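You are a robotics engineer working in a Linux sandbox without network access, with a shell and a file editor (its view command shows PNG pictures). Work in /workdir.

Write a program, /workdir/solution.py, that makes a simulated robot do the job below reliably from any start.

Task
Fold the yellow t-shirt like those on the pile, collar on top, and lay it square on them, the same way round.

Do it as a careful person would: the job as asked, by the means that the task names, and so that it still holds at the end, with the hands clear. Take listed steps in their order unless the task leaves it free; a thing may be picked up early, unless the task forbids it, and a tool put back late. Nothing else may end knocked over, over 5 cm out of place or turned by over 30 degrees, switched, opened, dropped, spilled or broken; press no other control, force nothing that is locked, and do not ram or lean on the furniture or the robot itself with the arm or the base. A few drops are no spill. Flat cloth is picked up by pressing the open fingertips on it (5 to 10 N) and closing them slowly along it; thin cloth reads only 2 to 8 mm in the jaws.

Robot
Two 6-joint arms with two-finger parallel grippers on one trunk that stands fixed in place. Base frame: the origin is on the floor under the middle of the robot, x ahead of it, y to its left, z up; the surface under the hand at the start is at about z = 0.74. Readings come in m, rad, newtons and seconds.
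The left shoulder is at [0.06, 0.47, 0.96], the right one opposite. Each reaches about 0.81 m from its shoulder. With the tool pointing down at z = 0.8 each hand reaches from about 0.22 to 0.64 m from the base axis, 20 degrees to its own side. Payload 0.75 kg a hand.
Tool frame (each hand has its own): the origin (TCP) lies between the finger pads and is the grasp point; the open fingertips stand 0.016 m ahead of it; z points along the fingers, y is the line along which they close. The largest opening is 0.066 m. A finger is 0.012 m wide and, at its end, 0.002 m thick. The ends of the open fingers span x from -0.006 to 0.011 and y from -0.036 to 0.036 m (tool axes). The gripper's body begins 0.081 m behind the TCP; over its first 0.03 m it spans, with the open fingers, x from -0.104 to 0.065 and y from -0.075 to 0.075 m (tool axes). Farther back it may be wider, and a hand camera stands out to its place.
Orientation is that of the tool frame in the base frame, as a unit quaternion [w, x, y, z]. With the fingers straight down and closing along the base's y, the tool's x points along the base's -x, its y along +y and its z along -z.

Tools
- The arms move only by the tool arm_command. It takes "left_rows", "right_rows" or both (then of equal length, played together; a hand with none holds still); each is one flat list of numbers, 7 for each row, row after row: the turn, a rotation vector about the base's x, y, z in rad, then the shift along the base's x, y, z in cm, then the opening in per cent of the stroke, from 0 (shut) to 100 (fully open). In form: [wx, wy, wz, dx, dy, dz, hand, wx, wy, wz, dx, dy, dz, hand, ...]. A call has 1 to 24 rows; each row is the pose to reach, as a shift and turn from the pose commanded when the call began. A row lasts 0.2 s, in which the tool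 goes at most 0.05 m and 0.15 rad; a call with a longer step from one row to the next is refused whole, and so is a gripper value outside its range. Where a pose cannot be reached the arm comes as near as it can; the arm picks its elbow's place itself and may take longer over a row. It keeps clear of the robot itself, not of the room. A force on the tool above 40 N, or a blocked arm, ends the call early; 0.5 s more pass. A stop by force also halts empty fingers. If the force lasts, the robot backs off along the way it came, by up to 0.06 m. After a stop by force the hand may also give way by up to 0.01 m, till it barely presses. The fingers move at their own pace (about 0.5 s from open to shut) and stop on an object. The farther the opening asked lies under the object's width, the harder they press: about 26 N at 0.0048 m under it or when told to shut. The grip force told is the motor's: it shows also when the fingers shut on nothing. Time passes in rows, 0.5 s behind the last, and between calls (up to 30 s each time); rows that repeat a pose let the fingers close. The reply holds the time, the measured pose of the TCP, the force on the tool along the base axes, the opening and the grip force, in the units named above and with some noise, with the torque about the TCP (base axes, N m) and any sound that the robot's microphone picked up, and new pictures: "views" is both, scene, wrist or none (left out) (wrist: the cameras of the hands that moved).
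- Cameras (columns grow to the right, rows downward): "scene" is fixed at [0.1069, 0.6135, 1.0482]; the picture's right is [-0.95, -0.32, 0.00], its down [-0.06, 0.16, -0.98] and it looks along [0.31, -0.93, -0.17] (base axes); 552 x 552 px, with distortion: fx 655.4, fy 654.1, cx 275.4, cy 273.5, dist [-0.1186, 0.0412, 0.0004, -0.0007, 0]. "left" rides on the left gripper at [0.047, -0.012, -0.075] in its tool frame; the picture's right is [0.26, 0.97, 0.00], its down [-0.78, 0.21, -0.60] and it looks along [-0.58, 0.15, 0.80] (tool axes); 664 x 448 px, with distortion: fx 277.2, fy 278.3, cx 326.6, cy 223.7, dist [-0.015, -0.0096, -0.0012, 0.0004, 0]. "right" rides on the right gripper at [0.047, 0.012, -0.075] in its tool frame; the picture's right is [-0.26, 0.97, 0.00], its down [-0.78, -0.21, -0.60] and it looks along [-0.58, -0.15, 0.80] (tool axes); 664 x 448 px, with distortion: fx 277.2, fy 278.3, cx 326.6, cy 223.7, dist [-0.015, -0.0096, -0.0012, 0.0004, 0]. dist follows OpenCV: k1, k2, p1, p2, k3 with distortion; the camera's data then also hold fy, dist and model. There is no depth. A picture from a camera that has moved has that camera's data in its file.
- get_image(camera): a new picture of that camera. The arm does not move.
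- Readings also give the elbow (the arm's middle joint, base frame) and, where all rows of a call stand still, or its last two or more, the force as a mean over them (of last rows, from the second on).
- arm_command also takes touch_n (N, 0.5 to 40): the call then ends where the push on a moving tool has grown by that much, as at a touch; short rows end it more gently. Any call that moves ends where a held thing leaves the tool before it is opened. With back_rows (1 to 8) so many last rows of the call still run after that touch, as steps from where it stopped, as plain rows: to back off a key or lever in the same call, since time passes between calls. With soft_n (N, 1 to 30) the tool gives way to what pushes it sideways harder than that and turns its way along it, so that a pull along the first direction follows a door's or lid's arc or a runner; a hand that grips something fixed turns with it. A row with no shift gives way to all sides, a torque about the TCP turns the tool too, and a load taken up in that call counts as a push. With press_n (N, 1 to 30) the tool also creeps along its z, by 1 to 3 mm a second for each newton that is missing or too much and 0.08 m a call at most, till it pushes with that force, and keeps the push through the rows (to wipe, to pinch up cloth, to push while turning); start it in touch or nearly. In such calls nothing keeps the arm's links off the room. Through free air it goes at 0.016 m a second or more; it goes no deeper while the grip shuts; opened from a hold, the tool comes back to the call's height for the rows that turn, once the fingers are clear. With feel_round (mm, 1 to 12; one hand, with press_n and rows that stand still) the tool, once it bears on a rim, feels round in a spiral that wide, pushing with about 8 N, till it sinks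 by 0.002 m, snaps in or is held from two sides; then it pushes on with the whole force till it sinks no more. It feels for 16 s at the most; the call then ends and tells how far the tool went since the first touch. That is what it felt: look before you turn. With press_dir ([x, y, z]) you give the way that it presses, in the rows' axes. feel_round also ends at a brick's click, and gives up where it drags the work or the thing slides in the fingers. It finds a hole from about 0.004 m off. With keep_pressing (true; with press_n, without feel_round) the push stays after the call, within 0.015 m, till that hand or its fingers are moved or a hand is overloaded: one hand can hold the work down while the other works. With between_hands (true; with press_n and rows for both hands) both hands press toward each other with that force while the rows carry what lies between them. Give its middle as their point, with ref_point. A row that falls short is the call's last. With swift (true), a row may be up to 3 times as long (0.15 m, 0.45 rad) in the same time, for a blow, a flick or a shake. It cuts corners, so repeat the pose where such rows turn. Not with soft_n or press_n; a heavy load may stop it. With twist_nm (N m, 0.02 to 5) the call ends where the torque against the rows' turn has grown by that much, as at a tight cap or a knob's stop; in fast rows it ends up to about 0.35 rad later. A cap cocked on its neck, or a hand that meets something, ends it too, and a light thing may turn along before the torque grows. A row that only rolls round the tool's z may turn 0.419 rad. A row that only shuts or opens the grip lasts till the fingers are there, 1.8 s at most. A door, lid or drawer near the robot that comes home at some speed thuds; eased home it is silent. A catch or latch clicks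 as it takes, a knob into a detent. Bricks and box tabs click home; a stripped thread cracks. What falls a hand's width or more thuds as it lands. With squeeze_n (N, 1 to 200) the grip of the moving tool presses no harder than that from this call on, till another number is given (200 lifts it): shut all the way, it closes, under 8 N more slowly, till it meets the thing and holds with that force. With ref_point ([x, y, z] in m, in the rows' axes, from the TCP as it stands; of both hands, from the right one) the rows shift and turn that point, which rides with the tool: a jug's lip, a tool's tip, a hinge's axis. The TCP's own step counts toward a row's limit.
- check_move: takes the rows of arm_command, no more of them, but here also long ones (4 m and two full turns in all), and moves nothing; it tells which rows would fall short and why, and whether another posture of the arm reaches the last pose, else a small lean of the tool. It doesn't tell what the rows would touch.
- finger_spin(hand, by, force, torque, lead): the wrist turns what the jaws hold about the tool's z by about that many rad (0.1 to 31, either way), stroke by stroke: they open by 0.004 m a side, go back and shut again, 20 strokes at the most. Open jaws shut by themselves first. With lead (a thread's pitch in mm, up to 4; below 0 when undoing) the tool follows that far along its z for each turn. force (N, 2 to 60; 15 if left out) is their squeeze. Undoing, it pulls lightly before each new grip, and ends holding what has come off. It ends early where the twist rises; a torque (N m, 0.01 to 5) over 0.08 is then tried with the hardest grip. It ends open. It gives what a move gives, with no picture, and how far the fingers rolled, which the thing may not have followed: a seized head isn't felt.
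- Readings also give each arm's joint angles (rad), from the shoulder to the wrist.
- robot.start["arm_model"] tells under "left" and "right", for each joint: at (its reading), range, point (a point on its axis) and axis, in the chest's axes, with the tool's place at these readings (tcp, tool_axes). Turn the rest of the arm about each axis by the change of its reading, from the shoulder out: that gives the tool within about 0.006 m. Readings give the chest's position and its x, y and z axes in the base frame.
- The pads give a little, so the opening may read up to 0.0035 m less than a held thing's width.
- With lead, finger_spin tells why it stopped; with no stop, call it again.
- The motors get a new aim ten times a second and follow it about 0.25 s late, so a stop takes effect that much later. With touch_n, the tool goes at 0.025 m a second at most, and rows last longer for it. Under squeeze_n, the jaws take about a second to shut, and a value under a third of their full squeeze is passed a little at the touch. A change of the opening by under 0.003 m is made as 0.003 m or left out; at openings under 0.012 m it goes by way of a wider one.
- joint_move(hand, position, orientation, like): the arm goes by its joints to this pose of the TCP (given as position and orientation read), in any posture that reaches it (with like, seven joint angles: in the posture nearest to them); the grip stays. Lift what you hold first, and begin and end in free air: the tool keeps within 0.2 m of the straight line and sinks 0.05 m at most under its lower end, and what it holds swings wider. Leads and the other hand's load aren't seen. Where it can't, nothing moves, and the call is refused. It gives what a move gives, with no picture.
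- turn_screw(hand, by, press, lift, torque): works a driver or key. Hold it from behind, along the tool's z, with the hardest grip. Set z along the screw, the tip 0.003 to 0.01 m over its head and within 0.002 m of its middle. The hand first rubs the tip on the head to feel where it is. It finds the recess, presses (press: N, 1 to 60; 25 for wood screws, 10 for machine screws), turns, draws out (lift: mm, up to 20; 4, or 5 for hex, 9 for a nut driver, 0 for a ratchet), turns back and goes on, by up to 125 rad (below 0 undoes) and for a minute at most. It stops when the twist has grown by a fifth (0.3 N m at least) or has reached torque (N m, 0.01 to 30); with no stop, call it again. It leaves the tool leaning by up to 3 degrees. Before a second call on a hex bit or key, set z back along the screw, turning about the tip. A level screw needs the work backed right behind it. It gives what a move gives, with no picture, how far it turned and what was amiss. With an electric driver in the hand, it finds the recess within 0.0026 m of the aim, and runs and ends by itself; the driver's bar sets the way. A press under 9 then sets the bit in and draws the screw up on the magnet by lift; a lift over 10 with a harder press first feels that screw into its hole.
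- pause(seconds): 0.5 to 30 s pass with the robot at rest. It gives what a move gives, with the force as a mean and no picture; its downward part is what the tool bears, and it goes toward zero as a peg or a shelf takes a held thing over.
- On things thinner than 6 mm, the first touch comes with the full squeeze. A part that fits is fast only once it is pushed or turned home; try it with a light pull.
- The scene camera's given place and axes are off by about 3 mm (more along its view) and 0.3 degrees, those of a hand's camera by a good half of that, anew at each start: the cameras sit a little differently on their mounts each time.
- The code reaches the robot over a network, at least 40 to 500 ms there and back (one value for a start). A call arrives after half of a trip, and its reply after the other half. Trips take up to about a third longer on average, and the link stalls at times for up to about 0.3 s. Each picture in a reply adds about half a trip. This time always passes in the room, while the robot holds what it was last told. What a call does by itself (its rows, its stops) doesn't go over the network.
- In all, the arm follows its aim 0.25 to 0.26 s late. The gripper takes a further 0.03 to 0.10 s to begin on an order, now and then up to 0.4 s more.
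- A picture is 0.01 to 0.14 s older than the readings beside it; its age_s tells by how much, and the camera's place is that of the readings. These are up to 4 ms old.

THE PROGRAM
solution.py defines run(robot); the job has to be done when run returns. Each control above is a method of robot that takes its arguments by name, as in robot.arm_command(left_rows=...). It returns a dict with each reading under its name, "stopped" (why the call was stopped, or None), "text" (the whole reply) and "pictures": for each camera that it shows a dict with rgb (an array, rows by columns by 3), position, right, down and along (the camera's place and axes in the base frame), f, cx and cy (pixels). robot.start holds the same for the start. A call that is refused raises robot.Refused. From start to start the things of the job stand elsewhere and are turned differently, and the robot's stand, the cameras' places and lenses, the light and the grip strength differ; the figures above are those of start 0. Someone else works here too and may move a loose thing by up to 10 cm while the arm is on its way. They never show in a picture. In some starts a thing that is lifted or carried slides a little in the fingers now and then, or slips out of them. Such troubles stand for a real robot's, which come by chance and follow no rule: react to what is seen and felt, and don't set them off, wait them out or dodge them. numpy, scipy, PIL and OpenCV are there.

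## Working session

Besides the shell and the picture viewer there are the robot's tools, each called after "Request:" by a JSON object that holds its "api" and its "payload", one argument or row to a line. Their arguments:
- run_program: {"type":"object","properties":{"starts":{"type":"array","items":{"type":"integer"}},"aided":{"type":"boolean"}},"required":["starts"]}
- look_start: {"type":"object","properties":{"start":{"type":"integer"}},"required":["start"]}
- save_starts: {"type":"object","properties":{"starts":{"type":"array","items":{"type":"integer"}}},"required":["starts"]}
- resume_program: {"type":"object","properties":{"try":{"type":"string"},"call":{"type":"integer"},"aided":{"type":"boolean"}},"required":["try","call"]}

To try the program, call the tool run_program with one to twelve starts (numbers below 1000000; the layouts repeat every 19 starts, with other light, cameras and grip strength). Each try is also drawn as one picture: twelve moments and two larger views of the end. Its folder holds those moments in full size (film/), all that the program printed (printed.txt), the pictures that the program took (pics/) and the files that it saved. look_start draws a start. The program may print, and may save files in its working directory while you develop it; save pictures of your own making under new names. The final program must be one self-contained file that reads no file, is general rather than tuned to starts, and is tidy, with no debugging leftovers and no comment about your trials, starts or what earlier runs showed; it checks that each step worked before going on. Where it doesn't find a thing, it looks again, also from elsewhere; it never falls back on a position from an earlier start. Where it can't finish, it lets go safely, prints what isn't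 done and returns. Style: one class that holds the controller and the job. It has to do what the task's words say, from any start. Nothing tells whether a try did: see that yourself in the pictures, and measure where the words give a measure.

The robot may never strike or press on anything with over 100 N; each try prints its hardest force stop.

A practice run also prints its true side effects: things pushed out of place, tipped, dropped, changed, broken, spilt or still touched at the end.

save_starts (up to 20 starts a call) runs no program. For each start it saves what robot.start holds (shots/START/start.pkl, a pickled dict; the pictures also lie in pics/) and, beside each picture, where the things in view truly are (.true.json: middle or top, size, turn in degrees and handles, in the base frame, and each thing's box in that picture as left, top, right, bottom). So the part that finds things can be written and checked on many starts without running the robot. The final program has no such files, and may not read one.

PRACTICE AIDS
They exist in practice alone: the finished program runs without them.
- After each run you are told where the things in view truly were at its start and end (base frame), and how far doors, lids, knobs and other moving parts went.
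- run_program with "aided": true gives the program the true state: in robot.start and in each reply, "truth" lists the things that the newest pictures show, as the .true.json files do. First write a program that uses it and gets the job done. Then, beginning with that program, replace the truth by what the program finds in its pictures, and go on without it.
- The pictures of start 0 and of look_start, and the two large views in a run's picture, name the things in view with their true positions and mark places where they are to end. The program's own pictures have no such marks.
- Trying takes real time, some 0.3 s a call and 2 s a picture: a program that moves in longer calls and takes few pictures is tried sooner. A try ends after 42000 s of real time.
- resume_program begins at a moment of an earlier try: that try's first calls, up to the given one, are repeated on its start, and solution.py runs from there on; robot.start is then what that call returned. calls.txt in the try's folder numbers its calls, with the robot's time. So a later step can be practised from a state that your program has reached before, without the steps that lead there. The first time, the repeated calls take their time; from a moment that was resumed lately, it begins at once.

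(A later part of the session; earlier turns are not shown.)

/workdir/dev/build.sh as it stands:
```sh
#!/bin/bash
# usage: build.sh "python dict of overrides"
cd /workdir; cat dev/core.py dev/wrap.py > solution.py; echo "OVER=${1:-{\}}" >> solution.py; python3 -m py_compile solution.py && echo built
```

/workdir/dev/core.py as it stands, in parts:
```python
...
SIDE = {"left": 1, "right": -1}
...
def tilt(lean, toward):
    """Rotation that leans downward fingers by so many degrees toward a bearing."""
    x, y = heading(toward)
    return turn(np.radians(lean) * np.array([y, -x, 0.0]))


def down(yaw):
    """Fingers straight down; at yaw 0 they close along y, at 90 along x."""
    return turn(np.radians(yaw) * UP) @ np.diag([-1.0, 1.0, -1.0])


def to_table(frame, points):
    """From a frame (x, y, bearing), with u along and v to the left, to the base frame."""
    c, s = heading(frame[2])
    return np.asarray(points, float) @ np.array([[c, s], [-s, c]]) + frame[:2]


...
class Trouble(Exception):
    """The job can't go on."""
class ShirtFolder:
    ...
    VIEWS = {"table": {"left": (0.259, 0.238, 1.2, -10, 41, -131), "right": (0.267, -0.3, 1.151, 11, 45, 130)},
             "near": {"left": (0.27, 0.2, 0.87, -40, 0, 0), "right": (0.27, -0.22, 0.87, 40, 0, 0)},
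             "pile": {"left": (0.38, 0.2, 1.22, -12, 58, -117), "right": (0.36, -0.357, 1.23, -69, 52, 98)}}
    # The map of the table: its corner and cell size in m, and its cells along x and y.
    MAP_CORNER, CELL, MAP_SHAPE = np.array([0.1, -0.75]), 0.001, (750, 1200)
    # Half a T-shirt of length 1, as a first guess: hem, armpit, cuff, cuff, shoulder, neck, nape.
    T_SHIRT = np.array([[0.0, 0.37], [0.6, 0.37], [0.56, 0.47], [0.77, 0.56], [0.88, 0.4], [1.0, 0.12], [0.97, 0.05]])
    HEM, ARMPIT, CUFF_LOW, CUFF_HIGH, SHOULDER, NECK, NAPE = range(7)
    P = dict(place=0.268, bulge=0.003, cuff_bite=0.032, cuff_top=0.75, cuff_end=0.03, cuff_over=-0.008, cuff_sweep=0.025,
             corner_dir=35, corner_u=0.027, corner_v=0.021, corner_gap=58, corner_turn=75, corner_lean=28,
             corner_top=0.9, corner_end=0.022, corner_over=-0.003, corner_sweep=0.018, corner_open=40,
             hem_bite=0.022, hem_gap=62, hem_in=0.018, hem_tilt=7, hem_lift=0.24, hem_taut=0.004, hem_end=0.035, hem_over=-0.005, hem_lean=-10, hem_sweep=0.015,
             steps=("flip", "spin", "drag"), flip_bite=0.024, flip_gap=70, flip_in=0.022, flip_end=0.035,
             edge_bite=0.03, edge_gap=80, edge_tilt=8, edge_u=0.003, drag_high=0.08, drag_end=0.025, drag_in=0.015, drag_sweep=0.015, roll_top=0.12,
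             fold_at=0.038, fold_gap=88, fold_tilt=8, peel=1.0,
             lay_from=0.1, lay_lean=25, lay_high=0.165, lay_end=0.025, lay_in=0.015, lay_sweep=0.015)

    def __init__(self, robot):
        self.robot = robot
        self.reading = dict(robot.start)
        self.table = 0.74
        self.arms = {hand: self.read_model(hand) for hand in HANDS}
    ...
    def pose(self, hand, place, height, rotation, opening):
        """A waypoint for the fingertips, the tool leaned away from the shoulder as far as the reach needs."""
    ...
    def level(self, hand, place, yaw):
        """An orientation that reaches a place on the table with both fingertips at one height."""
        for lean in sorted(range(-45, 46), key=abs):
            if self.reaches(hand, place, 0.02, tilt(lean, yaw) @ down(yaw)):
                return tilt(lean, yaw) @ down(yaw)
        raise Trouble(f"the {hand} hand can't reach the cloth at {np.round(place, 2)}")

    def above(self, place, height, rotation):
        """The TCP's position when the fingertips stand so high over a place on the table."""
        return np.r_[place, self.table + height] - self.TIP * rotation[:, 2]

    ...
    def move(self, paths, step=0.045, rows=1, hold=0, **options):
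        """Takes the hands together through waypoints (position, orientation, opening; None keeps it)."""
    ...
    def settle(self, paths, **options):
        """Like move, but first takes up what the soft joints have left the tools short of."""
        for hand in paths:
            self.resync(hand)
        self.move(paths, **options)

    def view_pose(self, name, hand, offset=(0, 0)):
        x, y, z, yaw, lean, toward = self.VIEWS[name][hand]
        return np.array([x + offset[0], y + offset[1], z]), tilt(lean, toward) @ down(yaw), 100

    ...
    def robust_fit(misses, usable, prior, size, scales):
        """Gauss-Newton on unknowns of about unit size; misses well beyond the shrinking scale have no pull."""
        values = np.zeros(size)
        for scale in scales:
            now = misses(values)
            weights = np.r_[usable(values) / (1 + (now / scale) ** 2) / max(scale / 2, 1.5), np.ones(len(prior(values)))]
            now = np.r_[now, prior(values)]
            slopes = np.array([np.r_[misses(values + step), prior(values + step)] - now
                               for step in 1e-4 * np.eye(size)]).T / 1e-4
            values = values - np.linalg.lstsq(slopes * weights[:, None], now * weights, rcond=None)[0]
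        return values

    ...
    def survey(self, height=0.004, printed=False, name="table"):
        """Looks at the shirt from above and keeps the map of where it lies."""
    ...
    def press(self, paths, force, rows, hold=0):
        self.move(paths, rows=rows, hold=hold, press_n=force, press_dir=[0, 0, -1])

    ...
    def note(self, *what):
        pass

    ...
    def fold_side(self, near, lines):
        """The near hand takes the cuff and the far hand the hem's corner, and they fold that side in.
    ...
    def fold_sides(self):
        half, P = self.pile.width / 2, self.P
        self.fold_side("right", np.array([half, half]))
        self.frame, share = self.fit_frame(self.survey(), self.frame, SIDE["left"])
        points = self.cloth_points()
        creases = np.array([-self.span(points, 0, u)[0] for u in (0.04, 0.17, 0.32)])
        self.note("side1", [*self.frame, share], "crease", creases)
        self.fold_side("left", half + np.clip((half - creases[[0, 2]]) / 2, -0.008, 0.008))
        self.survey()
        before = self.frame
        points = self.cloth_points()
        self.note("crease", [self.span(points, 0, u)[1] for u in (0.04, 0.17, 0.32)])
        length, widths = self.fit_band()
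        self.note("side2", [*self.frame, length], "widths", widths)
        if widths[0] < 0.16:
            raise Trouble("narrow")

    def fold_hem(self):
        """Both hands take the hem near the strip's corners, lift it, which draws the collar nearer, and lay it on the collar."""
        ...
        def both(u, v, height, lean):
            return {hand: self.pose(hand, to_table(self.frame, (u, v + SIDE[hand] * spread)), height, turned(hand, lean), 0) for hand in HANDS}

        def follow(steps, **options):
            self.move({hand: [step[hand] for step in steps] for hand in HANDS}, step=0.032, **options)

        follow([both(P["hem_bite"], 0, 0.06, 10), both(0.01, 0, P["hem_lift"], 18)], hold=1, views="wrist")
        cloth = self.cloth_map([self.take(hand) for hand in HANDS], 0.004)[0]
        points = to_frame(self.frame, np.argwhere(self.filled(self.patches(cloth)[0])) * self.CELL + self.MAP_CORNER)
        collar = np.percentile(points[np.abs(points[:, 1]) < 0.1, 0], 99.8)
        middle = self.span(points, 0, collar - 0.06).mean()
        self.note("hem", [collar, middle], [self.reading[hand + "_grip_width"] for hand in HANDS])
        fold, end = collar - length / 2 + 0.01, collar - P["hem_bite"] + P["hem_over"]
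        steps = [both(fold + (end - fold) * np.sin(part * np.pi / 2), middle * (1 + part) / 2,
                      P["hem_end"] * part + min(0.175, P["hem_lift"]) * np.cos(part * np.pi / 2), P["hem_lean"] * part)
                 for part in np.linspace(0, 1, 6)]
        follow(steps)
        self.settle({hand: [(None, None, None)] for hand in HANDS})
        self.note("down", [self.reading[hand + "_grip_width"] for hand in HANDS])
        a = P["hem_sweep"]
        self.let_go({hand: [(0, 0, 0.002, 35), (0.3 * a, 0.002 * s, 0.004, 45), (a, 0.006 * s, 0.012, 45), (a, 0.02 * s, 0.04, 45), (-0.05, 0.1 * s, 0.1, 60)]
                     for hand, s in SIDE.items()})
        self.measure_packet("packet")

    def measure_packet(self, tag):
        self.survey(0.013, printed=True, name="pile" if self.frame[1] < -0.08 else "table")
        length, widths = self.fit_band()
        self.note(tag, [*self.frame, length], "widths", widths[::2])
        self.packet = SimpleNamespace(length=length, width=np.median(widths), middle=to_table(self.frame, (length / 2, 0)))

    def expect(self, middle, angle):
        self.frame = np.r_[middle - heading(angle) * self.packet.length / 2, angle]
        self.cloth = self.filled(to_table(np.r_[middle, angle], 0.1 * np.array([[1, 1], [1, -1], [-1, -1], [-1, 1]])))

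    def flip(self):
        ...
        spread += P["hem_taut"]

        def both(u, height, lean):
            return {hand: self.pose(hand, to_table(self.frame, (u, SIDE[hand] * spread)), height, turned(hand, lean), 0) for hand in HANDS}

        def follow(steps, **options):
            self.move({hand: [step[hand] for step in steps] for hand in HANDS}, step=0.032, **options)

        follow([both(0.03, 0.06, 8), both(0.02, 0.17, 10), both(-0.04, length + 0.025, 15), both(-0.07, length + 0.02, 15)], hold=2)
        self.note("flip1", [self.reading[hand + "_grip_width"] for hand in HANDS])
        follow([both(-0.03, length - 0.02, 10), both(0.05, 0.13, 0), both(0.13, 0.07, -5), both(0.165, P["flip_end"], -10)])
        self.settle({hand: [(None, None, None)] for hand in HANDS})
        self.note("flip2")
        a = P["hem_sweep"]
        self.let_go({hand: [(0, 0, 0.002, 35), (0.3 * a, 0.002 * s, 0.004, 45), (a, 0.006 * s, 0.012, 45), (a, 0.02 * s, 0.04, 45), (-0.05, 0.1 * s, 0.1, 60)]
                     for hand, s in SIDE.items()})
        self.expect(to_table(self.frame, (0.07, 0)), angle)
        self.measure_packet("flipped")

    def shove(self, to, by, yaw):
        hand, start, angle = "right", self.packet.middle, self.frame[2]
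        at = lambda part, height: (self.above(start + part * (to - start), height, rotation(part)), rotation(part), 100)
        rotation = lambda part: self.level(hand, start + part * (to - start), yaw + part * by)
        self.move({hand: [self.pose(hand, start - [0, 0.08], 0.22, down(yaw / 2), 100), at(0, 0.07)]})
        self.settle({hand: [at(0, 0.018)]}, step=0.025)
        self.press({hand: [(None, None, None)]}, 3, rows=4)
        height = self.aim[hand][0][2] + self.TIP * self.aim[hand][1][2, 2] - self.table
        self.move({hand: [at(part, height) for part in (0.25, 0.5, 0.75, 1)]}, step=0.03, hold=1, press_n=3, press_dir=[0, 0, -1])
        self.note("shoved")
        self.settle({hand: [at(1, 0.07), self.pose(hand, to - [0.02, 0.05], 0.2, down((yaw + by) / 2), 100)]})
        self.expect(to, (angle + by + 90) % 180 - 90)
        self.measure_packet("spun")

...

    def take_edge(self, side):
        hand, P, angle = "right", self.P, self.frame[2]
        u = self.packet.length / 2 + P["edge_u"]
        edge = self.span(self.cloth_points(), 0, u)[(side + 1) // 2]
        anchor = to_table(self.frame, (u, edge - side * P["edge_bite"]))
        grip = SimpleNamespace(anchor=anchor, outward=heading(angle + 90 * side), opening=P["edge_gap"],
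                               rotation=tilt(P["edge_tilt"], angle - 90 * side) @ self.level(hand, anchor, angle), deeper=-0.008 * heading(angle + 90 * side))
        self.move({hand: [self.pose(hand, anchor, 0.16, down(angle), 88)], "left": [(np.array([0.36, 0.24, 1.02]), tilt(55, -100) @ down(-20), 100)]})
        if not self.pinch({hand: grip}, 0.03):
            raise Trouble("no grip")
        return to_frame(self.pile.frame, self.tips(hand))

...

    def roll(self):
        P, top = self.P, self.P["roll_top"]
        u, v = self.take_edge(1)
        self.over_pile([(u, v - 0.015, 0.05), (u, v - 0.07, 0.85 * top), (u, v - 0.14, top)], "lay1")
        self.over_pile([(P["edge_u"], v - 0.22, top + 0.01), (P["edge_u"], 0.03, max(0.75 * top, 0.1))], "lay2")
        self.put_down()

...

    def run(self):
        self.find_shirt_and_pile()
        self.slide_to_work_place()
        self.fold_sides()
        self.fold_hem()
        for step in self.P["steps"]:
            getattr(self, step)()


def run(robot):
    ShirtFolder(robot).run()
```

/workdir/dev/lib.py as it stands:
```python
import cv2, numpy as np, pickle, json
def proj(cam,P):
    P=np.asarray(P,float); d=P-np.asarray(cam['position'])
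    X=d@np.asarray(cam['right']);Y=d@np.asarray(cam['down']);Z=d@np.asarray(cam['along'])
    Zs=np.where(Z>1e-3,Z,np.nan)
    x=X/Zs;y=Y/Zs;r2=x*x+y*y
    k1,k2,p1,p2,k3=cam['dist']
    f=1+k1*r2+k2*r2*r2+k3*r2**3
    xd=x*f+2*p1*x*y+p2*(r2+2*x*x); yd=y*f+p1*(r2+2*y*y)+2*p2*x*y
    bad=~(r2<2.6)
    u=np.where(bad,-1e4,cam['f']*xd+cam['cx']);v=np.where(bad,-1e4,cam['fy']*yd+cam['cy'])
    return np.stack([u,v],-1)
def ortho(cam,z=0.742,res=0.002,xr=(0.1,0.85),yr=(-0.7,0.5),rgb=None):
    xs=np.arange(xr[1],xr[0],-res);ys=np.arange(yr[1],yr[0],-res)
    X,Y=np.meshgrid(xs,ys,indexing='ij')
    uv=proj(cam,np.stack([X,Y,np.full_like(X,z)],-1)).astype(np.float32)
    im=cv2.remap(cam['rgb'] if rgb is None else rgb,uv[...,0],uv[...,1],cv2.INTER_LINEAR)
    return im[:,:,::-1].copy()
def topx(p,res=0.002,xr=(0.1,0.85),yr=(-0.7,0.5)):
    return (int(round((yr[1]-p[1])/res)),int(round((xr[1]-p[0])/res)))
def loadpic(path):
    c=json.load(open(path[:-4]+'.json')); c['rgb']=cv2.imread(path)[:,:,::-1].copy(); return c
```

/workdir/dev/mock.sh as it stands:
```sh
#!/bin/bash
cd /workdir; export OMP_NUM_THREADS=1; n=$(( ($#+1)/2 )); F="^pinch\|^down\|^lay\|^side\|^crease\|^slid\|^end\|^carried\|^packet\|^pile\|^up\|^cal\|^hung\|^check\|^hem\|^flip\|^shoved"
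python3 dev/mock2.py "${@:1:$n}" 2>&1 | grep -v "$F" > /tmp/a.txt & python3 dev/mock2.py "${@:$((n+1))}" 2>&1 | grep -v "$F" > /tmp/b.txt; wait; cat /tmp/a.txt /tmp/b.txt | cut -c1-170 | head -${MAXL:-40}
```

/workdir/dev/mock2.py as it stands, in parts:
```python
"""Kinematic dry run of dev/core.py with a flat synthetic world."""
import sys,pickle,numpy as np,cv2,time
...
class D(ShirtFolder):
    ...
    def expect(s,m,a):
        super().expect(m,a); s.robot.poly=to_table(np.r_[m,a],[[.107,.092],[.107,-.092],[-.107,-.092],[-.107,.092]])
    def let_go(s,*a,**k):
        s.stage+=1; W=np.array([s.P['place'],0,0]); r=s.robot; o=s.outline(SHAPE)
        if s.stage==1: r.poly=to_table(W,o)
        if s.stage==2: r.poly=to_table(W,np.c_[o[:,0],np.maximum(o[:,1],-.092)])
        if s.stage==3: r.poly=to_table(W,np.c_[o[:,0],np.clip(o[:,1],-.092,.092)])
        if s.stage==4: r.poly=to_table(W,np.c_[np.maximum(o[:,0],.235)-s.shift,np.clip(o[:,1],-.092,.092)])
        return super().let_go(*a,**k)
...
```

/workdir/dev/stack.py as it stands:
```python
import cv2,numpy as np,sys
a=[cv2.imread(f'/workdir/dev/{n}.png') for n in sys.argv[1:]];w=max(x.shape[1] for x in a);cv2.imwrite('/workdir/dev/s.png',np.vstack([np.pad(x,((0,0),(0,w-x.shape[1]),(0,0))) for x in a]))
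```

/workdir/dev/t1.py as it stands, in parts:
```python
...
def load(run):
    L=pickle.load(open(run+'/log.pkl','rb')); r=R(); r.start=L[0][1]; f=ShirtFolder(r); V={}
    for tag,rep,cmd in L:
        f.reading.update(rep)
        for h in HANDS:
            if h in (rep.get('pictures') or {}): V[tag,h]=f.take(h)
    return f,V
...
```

View /workdir/dev/s.png

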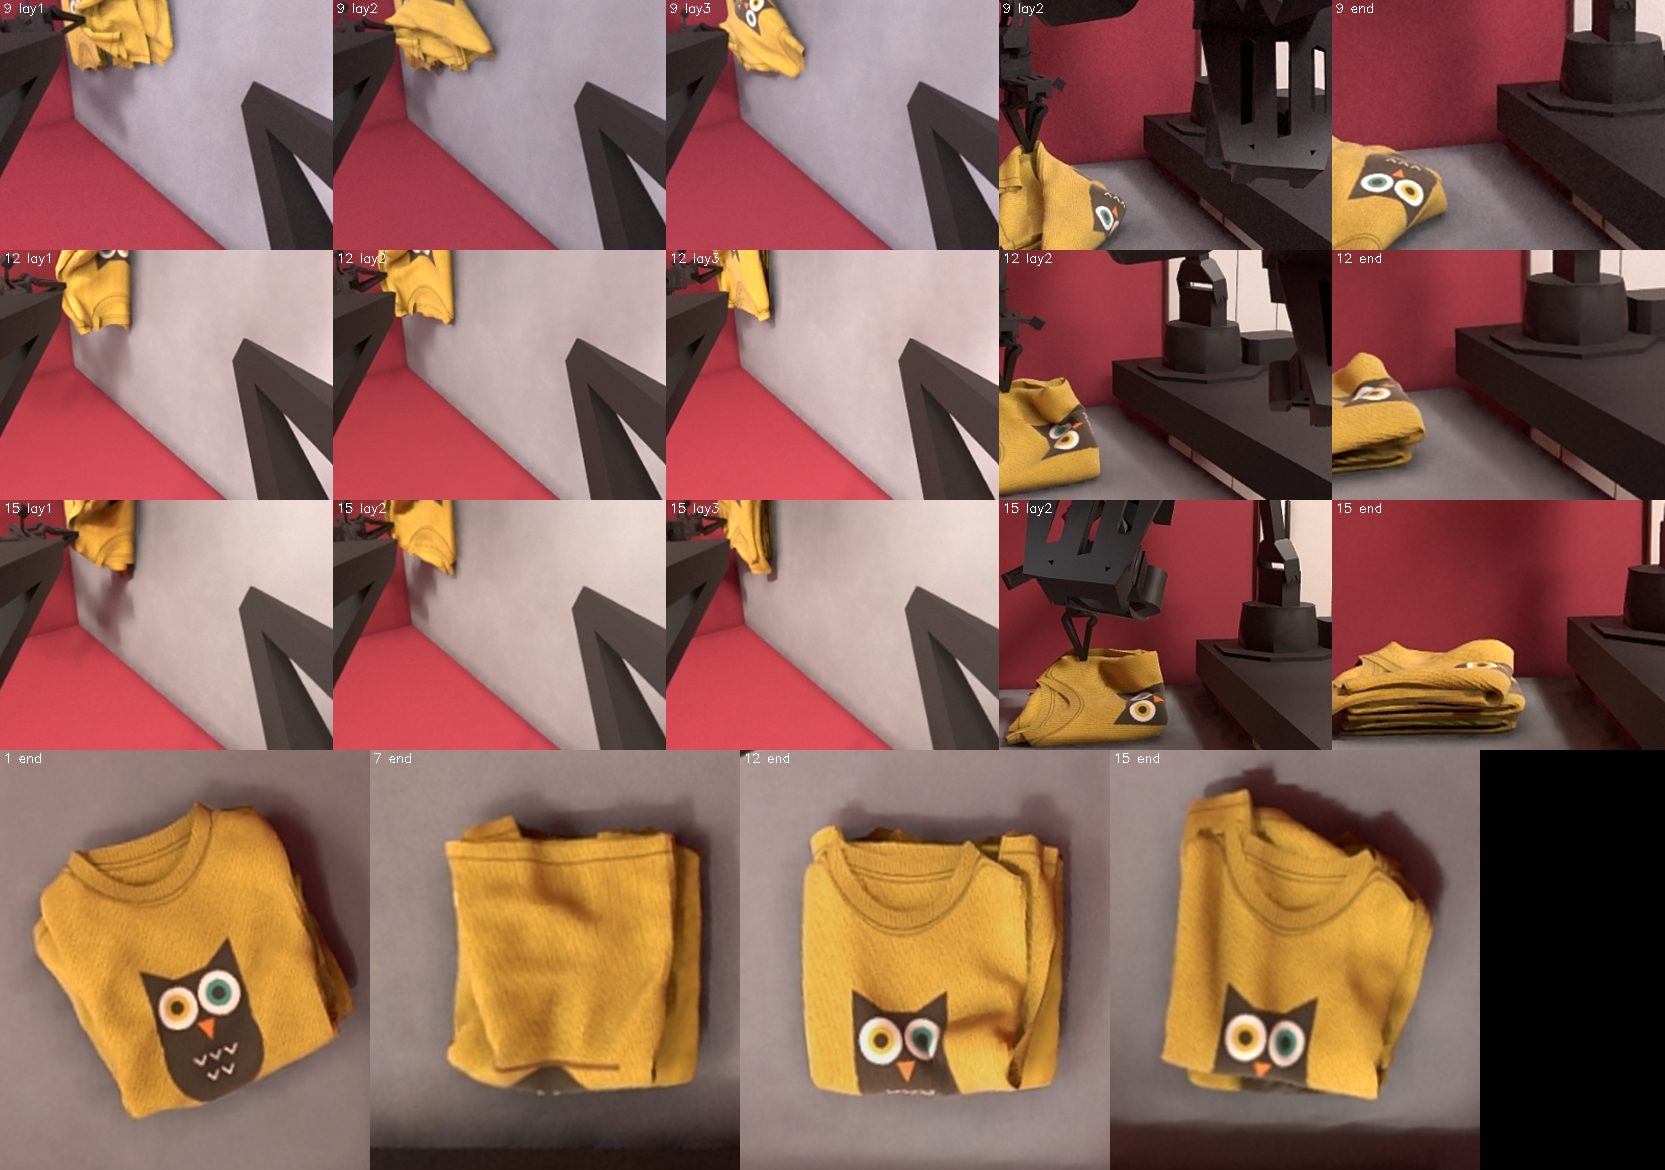

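```bash
cd /workdir && cp dev/core.py dev/core_014.py && python3 - <<'E'
s=open('dev/core.py').read()
def rep(a,b,n=1):
    global s
    assert s.count(a)>=1,a
    s=s.replace(a,b)
rep('steps=("flip", "spin", "drag"), flip_bite=0.024, flip_gap=70, flip_in=0.022, flip_end=0.035,','steps=("fold_hem", "spin", "flip", "drag"), spin_yaw=90, half=0.096, hem_top=0.175, flip_bite=0.034, flip_gap=80, flip_in=0.025, flip_end=0.035,')
rep("edge_bite=0.03, edge_gap=80, edge_tilt=8, edge_u=0.003, drag_high=0.08, drag_end=0.025, drag_in=0.015,","edge_bite=0.04, edge_gap=92, edge_tilt=10, edge_u=0.003, drag_high=0.075, drag_end=0.025, drag_in=0.008,")
rep("place=0.268,","place=0.276,")
rep("hem_over=-0.005","hem_over=-0.016")
rep("""        half, P = self.pile.width / 2, self.P
        self.fold_side("right", np.array([half, half]))""","""        half, P = self.P["half"], self.P
        self.fold_side("right", np.array([half, half]))""")
rep("""self.fold_side("left", half + np.clip((half - creases[[0, 2]]) / 2, -0.008, 0.008))""","""self.fold_side("left", half - 0.003 + np.clip((0.083 - creases[[0, 2]]) / 2, -0.005, 0.005))""")
rep("""        if widths[0] < 0.16:
            raise Trouble("narrow")
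""","""        self.packet = SimpleNamespace(length=length, width=np.median(widths), middle=to_table(self.frame, (length / 2, 0)))
""")
rep("""        steps = [both(fold + (end - fold) * np.sin(part * np.pi / 2), middle * (1 + part) / 2,
                      P["hem_end"] * part + min(0.175, P["hem_lift"]) * np.cos(part * np.pi / 2), P["hem_lean"] * part)
""","""        first = fold - 0.35 * (0.175 - P["hem_top"])
        steps = [both(first + (end - first) * np.sin(part * np.pi / 2), middle * (1 + part) / 2,
                      P["hem_end"] * part + min(P["hem_top"], P["hem_lift"]) * np.cos(part * np.pi / 2), P["hem_lean"] * part)
""")
rep("""    def measure_packet(self, tag):
        self.survey(0.013, printed=True, name="pile" if self.frame[1] < -0.08 else "table")""","""    def measure_packet(self, tag, height=0.011):
        self.survey(height, printed=height > 0.005, name="pile" if self.frame[1] < -0.08 else "table")""")
i=s.index("    def shove(self"); j=s.index("    def take_edge")
s=s[:i]+'''    def shove(self, hand, way, yaw, height):
        """way: places of the middle, and how far it has turned there."""
        start, angle, s = self.packet.middle, self.frame[2], SIDE[hand]

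        def at(place, by, height):
            rotation = self.level(hand, place, yaw + by)
            return self.above(place, height, rotation), rotation, 100

        self.move({hand: [self.pose(hand, start + [0, 0.08 * s], 0.22, down(yaw / 2), 100), at(start, 0, 0.07)]})
        self.settle({hand: [at(start, 0, height + 0.007)]}, step=0.025)
        self.press({hand: [(None, None, None)]}, 3, rows=4)
        low = self.aim[hand][0][2] + self.TIP * self.aim[hand][1][2, 2] - self.table
        self.move({hand: [at(place, by, low) for place, by in way]}, step=0.03, hold=1, press_n=3, press_dir=[0, 0, -1])
        self.note("shoved")
        to, by = way[-1]
        self.settle({hand: [at(to, by, 0.07), self.pose(hand, to + [-0.02, 0.07 * s], 0.2, down((yaw + by) / 2), 100)]})
        self.expect(to, (angle + by + 90) % 180 - 90)
        self.measure_packet("spun", height)

    def spin(self):
        by, pivot = -self.frame[2] - 185, np.array([0.40, -0.05])
        self.shove("right", [(pivot, by / 6), (pivot, by / 2), (pivot, by * 5 / 6), (np.array([0.395, 0.0]), by)], 90, 0.011)

    def spin_strip(self):
        by, pivot = -self.frame[2] - 186, np.array([0.445, 0.075])
        self.shove("left", [(pivot, by / 12), (pivot, by / 2), (pivot, by * 11 / 12), (np.array([0.485, 0.01]), by)], self.P["spin_yaw"], 0.004)

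'''+s[j:]
i=s.index("    def roll(self"); j=s.index("    def run(self")
s=s[:i]+s[j:]
rep("""        self.fold_hem()
        for step""","""        for step""")
rep("""follow([both(0.03, 0.06, 8), both(0.02, 0.17, 10), both(-0.04, length + 0.025, 15), both(-0.07, length + 0.02, 15)], hold=2)""","""follow([both(0.035, 0.06, 8), both(0.04, 0.15, 10), both(0.05, length - 0.005, 8), both(0.07, length - 0.005, 5)])""")
rep("""follow([both(-0.03, length - 0.02, 10), both(0.05, 0.13, 0), both(0.13, 0.07, -5), both(0.165, P["flip_end"], -10)])""","""follow([both(0.12, 0.16, 0), both(0.18, 0.105, -3), both(0.23, 0.06, -6), both(0.26, P["flip_end"], -10)])""")
rep("self.expect(to_table(self.frame, (0.07, 0)), angle)","self.expect(to_table(self.frame, (0.17, 0)), angle)")
rep("""(np.array([0.36, 0.24, 1.02]), tilt(55, -100) @ down(-20), 100)""","""self.view_pose("pile", "left")""")
open('dev/core.py','w').write(s)
m=open('dev/mock2.py').read()
m=m.replace("[[.107,.092],[.107,-.092],[-.107,-.092],[-.107,.092]]","np.array([[1,1],[1,-1],[-1,-1],[-1,1]])*[s.packet.length/2,.092]")
m=m.replace("        if s.stage==4: r.poly=to_table(W,np.c_[np.maximum(o[:,0],.235)-s.shift,np.clip(o[:,1],-.092,.092)])","        if s.stage==4: r.poly=np.c_[np.maximum(r.poly[:,0],r.poly[:,0].max()-.22),r.poly[:,1]]")
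open('dev/mock2.py','w').write(m)
E
cat > /tmp/ov.txt <<'E'
{k:{**dict(steps=['spin_strip','fold_hem','drag'],hem_over=.005,hem_in=.022,hem_bite=.024),**v} for k,v in {1:dict(hem_top=.175),4:dict(hem_top=.12,spin_yaw=0),5:dict(hem_top=.08),6:dict(hem_top=.12,hem_lift=.18,spin_yaw=0),7:dict(hem_top=.08,hem_lift=.18),9:dict(hem_top=.14,hem_lift=.2,spin_yaw=0,hem_in=.03)}.items()}|{0:dict(hem_top=.12),12:dict(hem_top=.08),13:dict(hem_top=.08,hem_in=.033),14:dict(hem_top=.12,hem_in=.033),15:dict(hem_top=.10,hem_lift=.2,hem_in=.025),16:dict(hem_top=.175,hem_in=.033)}
E
dev/build.sh "$(cat /tmp/ov.txt)"; MAXL=70 dev/mock.sh 1 4 6 7 12 13 15 16
```

```text
built
spun t=74 call 34 [0.269, 0.032, -5.989, 0.432] widths [0.18, 0.18, 0.18, 0.18]
start 1 time 117.5 cpu 11
spun t=75 call 34 [0.27, 0.032, -6.065, 0.43] widths [0.179, 0.179, 0.179, 0.18]
start 4 time 118.5 cpu 11
spun t=75 call 34 [0.269, 0.032, -5.975, 0.432] widths [0.179, 0.18, 0.181, 0.18]
start 6 time 117.9 cpu 12
spun t=74 call 34 [0.269, 0.032, -5.985, 0.432] widths [0.179, 0.18, 0.18, 0.179]
start 7 time 116.7 cpu 12
spun t=95 call 44 [0.289, 0.008, -5.119, 0.207] widths [0.17, 0.171, 0.17, 0.17]
start 12 time 136.1 cpu 12
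spun t=95 call 44 [0.29, 0.008, -4.959, 0.206] widths [0.17, 0.17, 0.17, 0.17]
start 13 time 137.7 cpu 12
spun t=95 call 44 [0.29, 0.008, -4.852, 0.206] widths [0.17, 0.17, 0.17, 0.17]
start 15 time 136.3 cpu 13
spun t=94 call 44 [0.29, 0.007, -5.058, 0.206] widths [0.17, 0.17, 0.17, 0.17]
start 16 time 135.5 cpu 13
```

Request:
{"api": "run_program", "payload": {
  "starts": [0,1,4,5,6,7,9,12,13,14,15,16]
}}

```text
start 0: the program ran to its end; ended at 201 s after 87 calls; force stops 0; side effects: none; picture: runs/015_start0/film.png
truly, at the start (base frame, m): yellow t-shirt middle [0.428, -0.022, 0.742], its own corners (two of the hem, then the upper outer ends) [[0.197, -0.189, 0.742], [0.197, 0.144, 0.742], [0.543, 0.23, 0.743], [0.543, -0.274, 0.743]], the middle of its top edge [0.631, -0.022, 0.742], 100% lying open; folded yellow t-shirt middle [0.365, -0.436, 0.771], turned -89.0 degrees; folded yellow t-shirt middle [0.376, -0.443, 0.75], turned -91.0 degrees
truly, at the end (base frame, m): yellow t-shirt middle [0.387, -0.367, 0.774], its own corners (two of the hem, then the upper outer ends) [[0.506, -0.375, 0.751], [0.472, -0.429, 0.783], [0.381, -0.345, 0.769], [0.294, -0.354, 0.775]], the middle of its top edge [0.27, -0.273, 0.742], 36% lying open

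start 1: the program ran to its end; ended at 1207 s after 1027 calls; force stops 0; side effects: none; picture: runs/015_start1/film.png
truly, at the start (base frame, m): yellow t-shirt middle [0.428, -0.022, 0.742], its own corners (two of the hem, then the upper outer ends) [[0.197, -0.189, 0.742], [0.197, 0.144, 0.742], [0.543, 0.23, 0.743], [0.543, -0.274, 0.743]], the middle of its top edge [0.631, -0.022, 0.742], 100% lying open; folded yellow t-shirt middle [0.428, -0.442, 0.771], turned -65.0 degrees; folded yellow t-shirt middle [0.44, -0.446, 0.75], turned -68.0 degrees
truly, at the end (base frame, m): yellow t-shirt middle [0.451, 0.021, 0.75], its own corners (two of the hem, then the upper outer ends) [[0.489, 0.175, 0.763], [0.591, 0.14, 0.757], [0.346, 0.023, 0.761], [0.415, -0.093, 0.75]], the middle of its top edge [0.306, -0.083, 0.742], 43% lying open; folded yellow t-shirt middle [0.428, -0.442, 0.771], turned -65.0 degrees; folded yellow t-shirt middle [0.44, -0.446, 0.75], turned -68.0 degrees
64, in max
    return _wrapreduction(a, np.maximum, 'max', axis, None, out,
                          keepdims=keepdims, initial=initial, where=where)
RecursionError: maximum recursion depth exceeded

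start 4: the program ran to its end; ended at 1199 s after 1027 calls; force stops 0; side effects: none; picture: runs/015_start4/film.png
truly, at the start (base frame, m): yellow t-shirt middle [0.428, -0.022, 0.742], its own corners (two of the hem, then the upper outer ends) [[0.197, -0.189, 0.742], [0.197, 0.144, 0.742], [0.543, 0.23, 0.743], [0.543, -0.274, 0.743]], the middle of its top edge [0.631, -0.022, 0.742], 100% lying open; folded yellow t-shirt middle [0.354, -0.459, 0.771], turned -87.0 degrees; folded yellow t-shirt middle [0.366, -0.465, 0.75], turned -90.0 degrees
truly, at the end (base frame, m): yellow t-shirt middle [0.463, 0.01, 0.75], its own corners (two of the hem, then the upper outer ends) [[0.535, 0.179, 0.757], [0.572, 0.152, 0.761], [0.366, 0.002, 0.768], [0.43, -0.119, 0.749]], the middle of its top edge [0.327, -0.103, 0.742], 42% lying open; folded yellow t-shirt middle [0.354, -0.459, 0.771], turned -87.0 degrees; folded yellow t-shirt middle [0.366, -0.465, 0.75], turned -90.0 degrees
64, in max
    return _wrapreduction(a, np.maximum, 'max', axis, None, out,
                          keepdims=keepdims, initial=initial, where=where)
RecursionError: maximum recursion depth exceeded

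start 5: the program ran to its end; ended at 1274 s after 1027 calls; force stops 0; side effects: none; picture: runs/015_start5/film.png
truly, at the start (base frame, m): yellow t-shirt middle [0.428, -0.022, 0.742], its own corners (two of the hem, then the upper outer ends) [[0.197, -0.189, 0.742], [0.197, 0.144, 0.742], [0.543, 0.23, 0.743], [0.543, -0.274, 0.743]], the middle of its top edge [0.631, -0.022, 0.742], 100% lying open; folded yellow t-shirt middle [0.359, -0.391, 0.771], turned -101.0 degrees; folded yellow t-shirt middle [0.367, -0.404, 0.75], turned -104.0 degrees
truly, at the end (base frame, m): yellow t-shirt middle [0.451, 0.016, 0.751], its own corners (two of the hem, then the upper outer ends) [[0.458, 0.15, 0.753], [0.542, 0.155, 0.766], [0.359, -0.014, 0.766], [0.425, -0.093, 0.749]], the middle of its top edge [0.319, -0.085, 0.742], 40% lying open; folded yellow t-shirt middle [0.359, -0.391, 0.771], turned -101.0 degrees; folded yellow t-shirt middle [0.367, -0.404, 0.75], turned -104.0 degrees
64, in max
    return _wrapreduction(a, np.maximum, 'max', axis, None, out,
                          keepdims=keepdims, initial=initial, where=where)
RecursionError: maximum recursion depth exceeded

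start 6: the program ran to its end; ended at 1169 s after 1027 calls; force stops 0; side effects: none; picture: runs/015_start6/film.png
truly, at the start (base frame, m): yellow t-shirt middle [0.428, -0.022, 0.742], its own corners (two of the hem, then the upper outer ends) [[0.197, -0.189, 0.742], [0.197, 0.144, 0.742], [0.543, 0.23, 0.743], [0.543, -0.274, 0.743]], the middle of its top edge [0.631, -0.022, 0.742], 100% lying open; folded yellow t-shirt middle [0.411, -0.396, 0.771], turned -87.0 degrees; folded yellow t-shirt middle [0.423, -0.402, 0.75], turned -90.0 degrees
truly, at the end (base frame, m): yellow t-shirt middle [0.47, 0.001, 0.75], its own corners (two of the hem, then the upper outer ends) [[0.506, 0.191, 0.762], [0.561, 0.162, 0.76], [0.367, -0.058, 0.766], [0.475, -0.116, 0.751]], the middle of its top edge [0.378, -0.151, 0.742], 42% lying open; folded yellow t-shirt middle [0.411, -0.396, 0.771], turned -87.0 degrees; folded yellow t-shirt middle [0.423, -0.402, 0.75], turned -90.0 degrees
64, in max
    return _wrapreduction(a, np.maximum, 'max', axis, None, out,
                          keepdims=keepdims, initial=initial, where=where)
RecursionError: maximum recursion depth exceeded

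start 7: the program ran to its end; ended at 861 s after 1027 calls; force stops 0; side effects: none; picture: runs/015_start7/film.png
truly, at the start (base frame, m): yellow t-shirt middle [0.428, -0.022, 0.742], its own corners (two of the hem, then the upper outer ends) [[0.197, -0.189, 0.742], [0.197, 0.144, 0.742], [0.543, 0.23, 0.743], [0.543, -0.274, 0.743]], the middle of its top edge [0.631, -0.022, 0.742], 100% lying open; folded yellow t-shirt middle [0.338, -0.36, 0.771], turned -90.0 degrees; folded yellow t-shirt middle [0.349, -0.369, 0.75], turned -93.0 degrees
truly, at the end (base frame, m): yellow t-shirt middle [0.453, 0.021, 0.75], its own corners (two of the hem, then the upper outer ends) [[0.475, 0.169, 0.764], [0.539, 0.156, 0.764], [0.348, 0.028, 0.761], [0.417, -0.087, 0.751]], the middle of its top edge [0.312, -0.074, 0.742], 41% lying open; folded yellow t-shirt middle [0.338, -0.36, 0.771], turned -90.0 degrees; folded yellow t-shirt middle [0.349, -0.369, 0.75], turned -93.0 degrees
64, in max
    return _wrapreduction(a, np.maximum, 'max', axis, None, out,
                          keepdims=keepdims, initial=initial, where=where)
RecursionError: maximum recursion depth exceeded

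start 9: the program ran to its end; ended at 941 s after 1027 calls; force stops 0; side effects: none; picture: runs/015_start9/film.png
truly, at the start (base frame, m): yellow t-shirt middle [0.428, -0.022, 0.742], its own corners (two of the hem, then the upper outer ends) [[0.197, -0.189, 0.742], [0.197, 0.144, 0.742], [0.543, 0.23, 0.743], [0.543, -0.274, 0.743]], the middle of its top edge [0.631, -0.022, 0.742], 100% lying open; folded yellow t-shirt middle [0.42, -0.429, 0.771], turned -78.0 degrees; folded yellow t-shirt middle [0.433, -0.428, 0.75], turned -81.0 degrees
truly, at the end (base frame, m): yellow t-shirt middle [0.464, 0.017, 0.75], its own corners (two of the hem, then the upper outer ends) [[0.538, 0.192, 0.757], [0.586, 0.151, 0.762], [0.359, 0.008, 0.76], [0.436, -0.101, 0.752]], the middle of its top edge [0.331, -0.101, 0.742], 43% lying open; folded yellow t-shirt middle [0.42, -0.429, 0.771], turned -78.0 degrees; folded yellow t-shirt middle [0.433, -0.428, 0.75], turned -81.0 degrees
64, in max
    return _wrapreduction(a, np.maximum, 'max', axis, None, out,
                          keepdims=keepdims, initial=initial, where=where)
RecursionError: maximum recursion depth exceeded

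start 12: the program ran to its end; ended at 191 s after 87 calls; force stops 0; side effects: none; picture: runs/015_start12/film.png
truly, at the start (base frame, m): yellow t-shirt middle [0.428, -0.022, 0.742], its own corners (two of the hem, then the upper outer ends) [[0.197, -0.189, 0.742], [0.197, 0.144, 0.742], [0.543, 0.23, 0.743], [0.543, -0.274, 0.743]], the middle of its top edge [0.631, -0.022, 0.742], 100% lying open; folded yellow t-shirt middle [0.408, -0.432, 0.771], turned -93.0 degrees; folded yellow t-shirt middle [0.418, -0.443, 0.75], turned -95.0 degrees
truly, at the end (base frame, m): yellow t-shirt middle [0.388, -0.394, 0.784], its own corners (two of the hem, then the upper outer ends) [[0.424, -0.209, 0.752], [0.508, -0.26, 0.763], [0.447, -0.395, 0.801], [0.387, -0.507, 0.803]], the middle of its top edge [0.393, -0.538, 0.813], 40% lying open

start 13: the program ran to its end; ended at 176 s after 87 calls; force stops 0; side effects: none; picture: runs/015_start13/film.png
truly, at the start (base frame, m): yellow t-shirt middle [0.428, -0.022, 0.742], its own corners (two of the hem, then the upper outer ends) [[0.197, -0.189, 0.742], [0.197, 0.144, 0.742], [0.543, 0.23, 0.743], [0.543, -0.274, 0.743]], the middle of its top edge [0.631, -0.022, 0.742], 100% lying open; folded yellow t-shirt middle [0.34, -0.441, 0.771], turned -66.0 degrees; folded yellow t-shirt middle [0.352, -0.445, 0.75], turned -68.0 degrees
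truly, at the end (base frame, m): yellow t-shirt middle [0.33, -0.382, 0.778], its own corners (two of the hem, then the upper outer ends) [[0.445, -0.341, 0.76], [0.437, -0.389, 0.789], [0.308, -0.309, 0.758], [0.23, -0.384, 0.76]], the middle of its top edge [0.201, -0.299, 0.742], 35% lying open

start 14: the program ran to its end; ended at 193 s after 89 calls; force stops 0; side effects: none; picture: runs/015_start14/film.png
truly, at the start (base frame, m): yellow t-shirt middle [0.428, -0.022, 0.742], its own corners (two of the hem, then the upper outer ends) [[0.197, -0.189, 0.742], [0.197, 0.144, 0.742], [0.543, 0.23, 0.743], [0.543, -0.274, 0.743]], the middle of its top edge [0.631, -0.022, 0.742], 100% lying open; folded yellow t-shirt middle [0.382, -0.425, 0.771], turned -73.0 degrees; folded yellow t-shirt middle [0.395, -0.425, 0.75], turned -75.0 degrees
truly, at the end (base frame, m): yellow t-shirt middle [0.363, -0.431, 0.795], its own corners (two of the hem, then the upper outer ends) [[0.429, -0.265, 0.742], [0.473, -0.451, 0.795], [0.394, -0.385, 0.782], [0.412, -0.442, 0.795]], the middle of its top edge [0.388, -0.509, 0.811], 26% lying open

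start 15: the program ran to its end; ended at 165 s after 87 calls; force stops 0; side effects: none; picture: runs/015_start15/film.png
truly, at the start (base frame, m): yellow t-shirt middle [0.428, -0.022, 0.742], its own corners (two of the hem, then the upper outer ends) [[0.197, -0.189, 0.742], [0.197, 0.144, 0.742], [0.543, 0.23, 0.743], [0.543, -0.274, 0.743]], the middle of its top edge [0.631, -0.022, 0.742], 100% lying open; folded yellow t-shirt middle [0.374, -0.437, 0.771], turned -92.0 degrees; folded yellow t-shirt middle [0.384, -0.447, 0.75], turned -94.0 degrees
truly, at the end (base frame, m): yellow t-shirt middle [0.36, -0.442, 0.79], its own corners (two of the hem, then the upper outer ends) [[0.473, -0.37, 0.781], [0.466, -0.46, 0.801], [0.362, -0.398, 0.781], [0.384, -0.47, 0.795]], the middle of its top edge [0.44, -0.448, 0.792], 24% lying open

start 16: the program ran to its end; ended at 182 s after 87 calls; force stops 0; side effects: none; picture: runs/015_start16/film.png
truly, at the start (base frame, m): yellow t-shirt middle [0.428, -0.022, 0.742], its own corners (two of the hem, then the upper outer ends) [[0.197, -0.189, 0.742], [0.197, 0.144, 0.742], [0.543, 0.23, 0.743], [0.543, -0.274, 0.743]], the middle of its top edge [0.631, -0.022, 0.742], 100% lying open; folded yellow t-shirt middle [0.402, -0.404, 0.771], turned -93.0 degrees; folded yellow t-shirt middle [0.412, -0.415, 0.75], turned -95.0 degrees
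truly, at the end (base frame, m): yellow t-shirt middle [0.386, -0.366, 0.786], its own corners (two of the hem, then the upper outer ends) [[0.426, -0.196, 0.759], [0.502, -0.236, 0.76], [0.428, -0.335, 0.806], [0.394, -0.475, 0.792]], the middle of its top edge [0.426, -0.489, 0.802], 36% lying open
```

```bash
cd /workdir; export OMP_NUM_THREADS=1; grep -m3 -B3 "TEXT" runs/015_start1/trace.txt | cut -c1-190; grep "^spun" runs/015_start[14567]/notes.txt | cut -c1-120; python3 - <<'E'
import pickle,glob
for s in (1,4,5,6,7,9):
    p=f'/workdir/runs/015_start{s}/log.pkl'; L=pickle.load(open(p,'rb')); pickle.dump(L[:80],open(p,'wb'))
E
python3 dev/cal_view.py '015_start1,015_start4,015_start5,015_start6,015_start7,015_start9' 280 side2:left:.23,.73,-.125,.115 spun:left:.23,.73,-.19,.23 /4; cp dev/s.png dev/s1.png; python3 dev/cal_view.py '015_start0,015_start1?' 230 packet:left:.32,.62,-.145,.115:.02 spun:left:.24,.54,-.13,.13:.02 flipped:left:.3,.6,-.13,.13:.02 end:right:pile:.055 /2; cp dev/s.png dev/s2.png; python3 dev/stack.py s1 s2
```

```text
t=109.1 real=2080 rows=18 {} stop=None
   l tip=[0.258 0.078 0.194] aim-p=[0. 0. 0.] dR=[0. 0. 0.] F=[-2.2, 7.1, -1.9] w=0.045
   r tip=[ 0.401 -0.182  0.19 ] aim-p=[0. 0. 0.] dR=[0. 0. 0.] F=[-5.5, -2.8, -0.9] w=0.0478
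   TEXT ['left hand out of reach, approached as far as the arm can: row 16 (row 16: joint 6 at its end (1 is at the shoulder); short by 0.019 m and 0.122 rad)']
t=110.7 real=2083 rows=3 {} stop=None
   l tip=[0.259 0.078 0.193] aim-p=[0. 0. 0.] dR=[0. 0. 0.] F=[-2.8, 7.3, 0.1] w=0.045
   r tip=[ 0.404 -0.181  0.177] aim-p=[0. 0. 0.] dR=[0. 0. 0.] F=[-6.2, -2.5, -0.4] w=0.0447
   TEXT ['left hand out of reach, approached as far as the arm can: row 1 (row 1: joint 6 at its end (1 is at the shoulder); short by 0.016 m and 0.122 rad)']
t=111.8 real=2086 rows=3 {} stop=None
   l tip=[0.259 0.076 0.192] aim-p=[0. 0. 0.] dR=[0. 0. 0.] F=[-3.3, 7.2, -1.2] w=0.045
   r tip=[ 0.407 -0.179  0.171] aim-p=[0. 0. 0.] dR=[0. 0. 0.] F=[-4.5, -3.7, 0.2] w=0.0447
   TEXT ['left hand out of reach, approached as far as the arm can: row 1 (row 1: joint 6 at its end (1 is at the shoulder); short by 0.016 m and 0.122 rad)']
runs/015_start1/notes.txt:spun t=104 [0.307,-0.091,37.547,0.379] widths [0.173,0.166,0.231,0.126]
runs/015_start4/notes.txt:spun t=106 [0.341,-0.119,46.71,0.38] widths [0.169,0.159,0.157,0.148]
runs/015_start5/notes.txt:spun t=106 [0.327,-0.09,39.961,0.328] widths [0.17,0.17,0.227,0.159]
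runs/015_start6/notes.txt:spun t=103 [0.38,-0.148,58.683,0.362] widths [0.146,0.175,0.182,0.145]
runs/015_start7/notes.txt:spun t=87 [0.313,-0.087,37.836,0.354] widths [0.174,0.166,0.233,0.141]
```

View /workdir/dev/s.png

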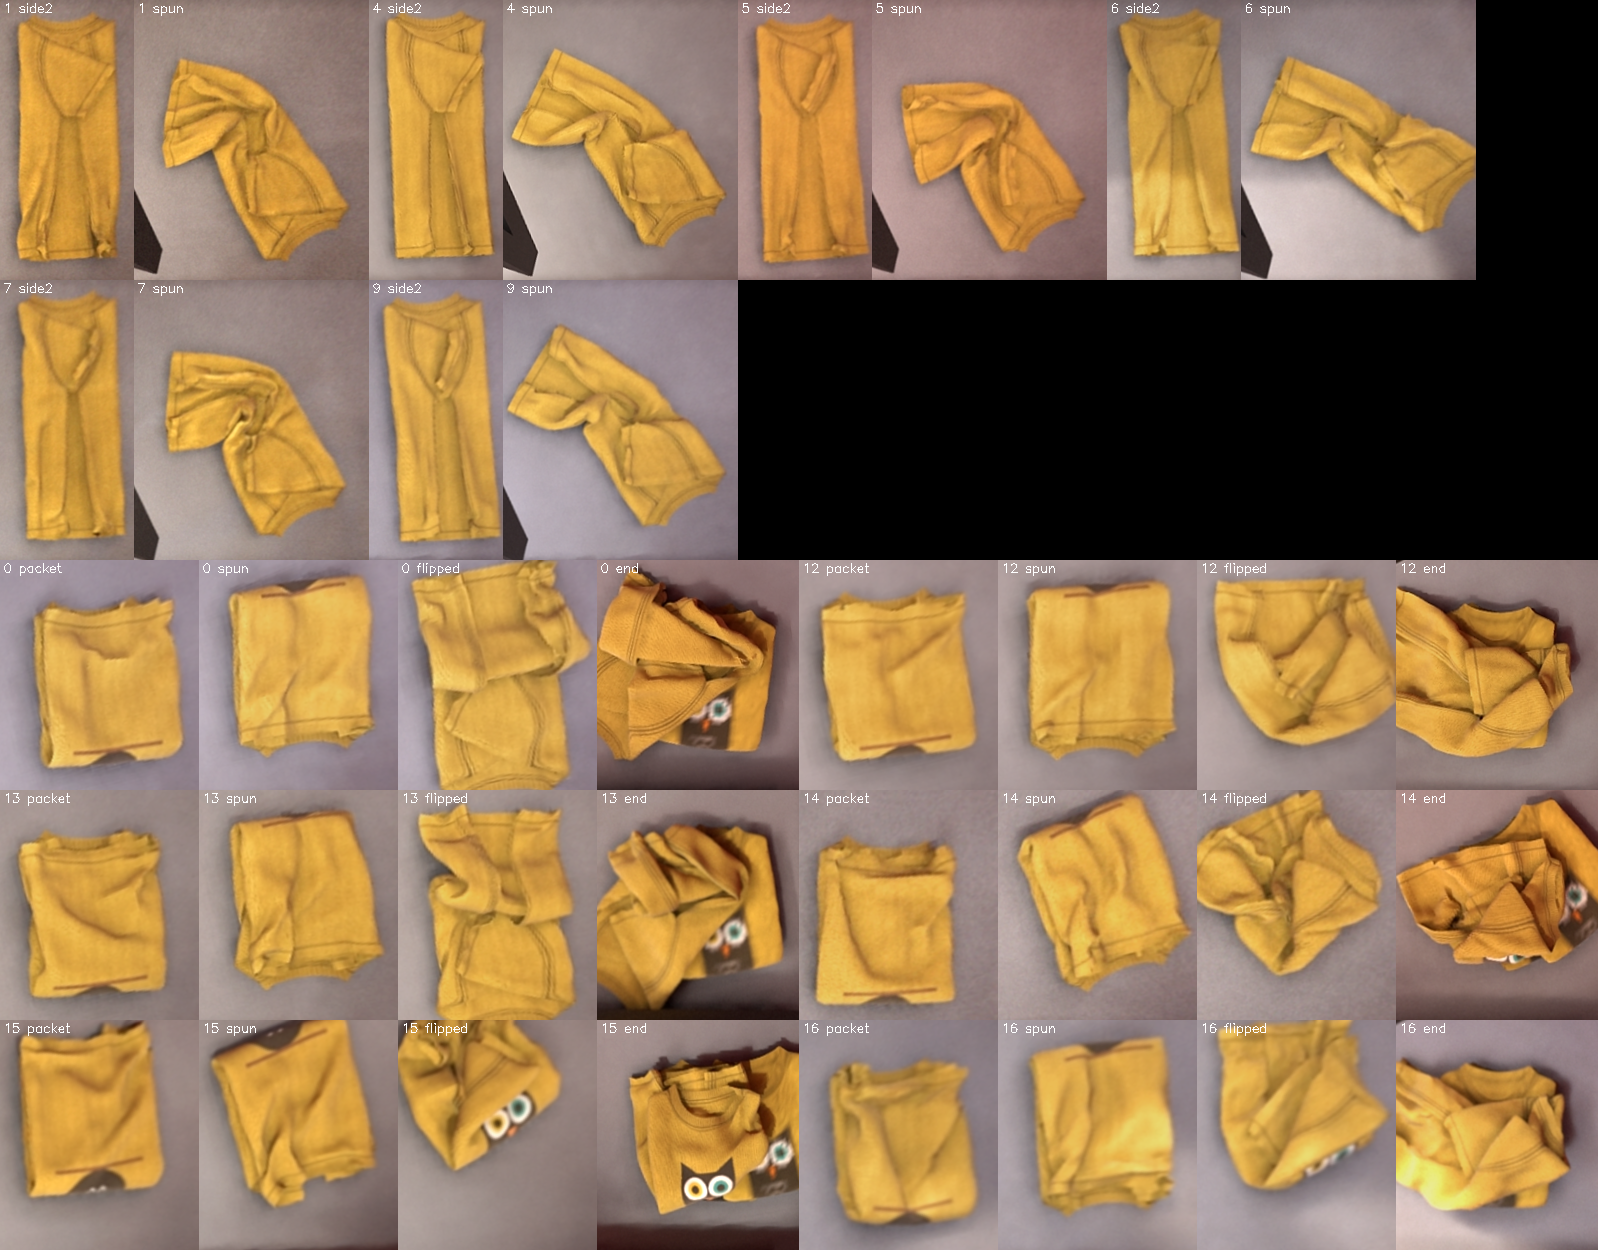

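```bash
cd /workdir && export OMP_NUM_THREADS=1; python3 dev/cal_view.py '014_start1,014_start4,014_start5,014_start6' 330 flip1:scene:p100,130,480,460 flipped:scene:p100,260,440,500 spun:scene:p140,260,420,440
```

```text
(no output)
```

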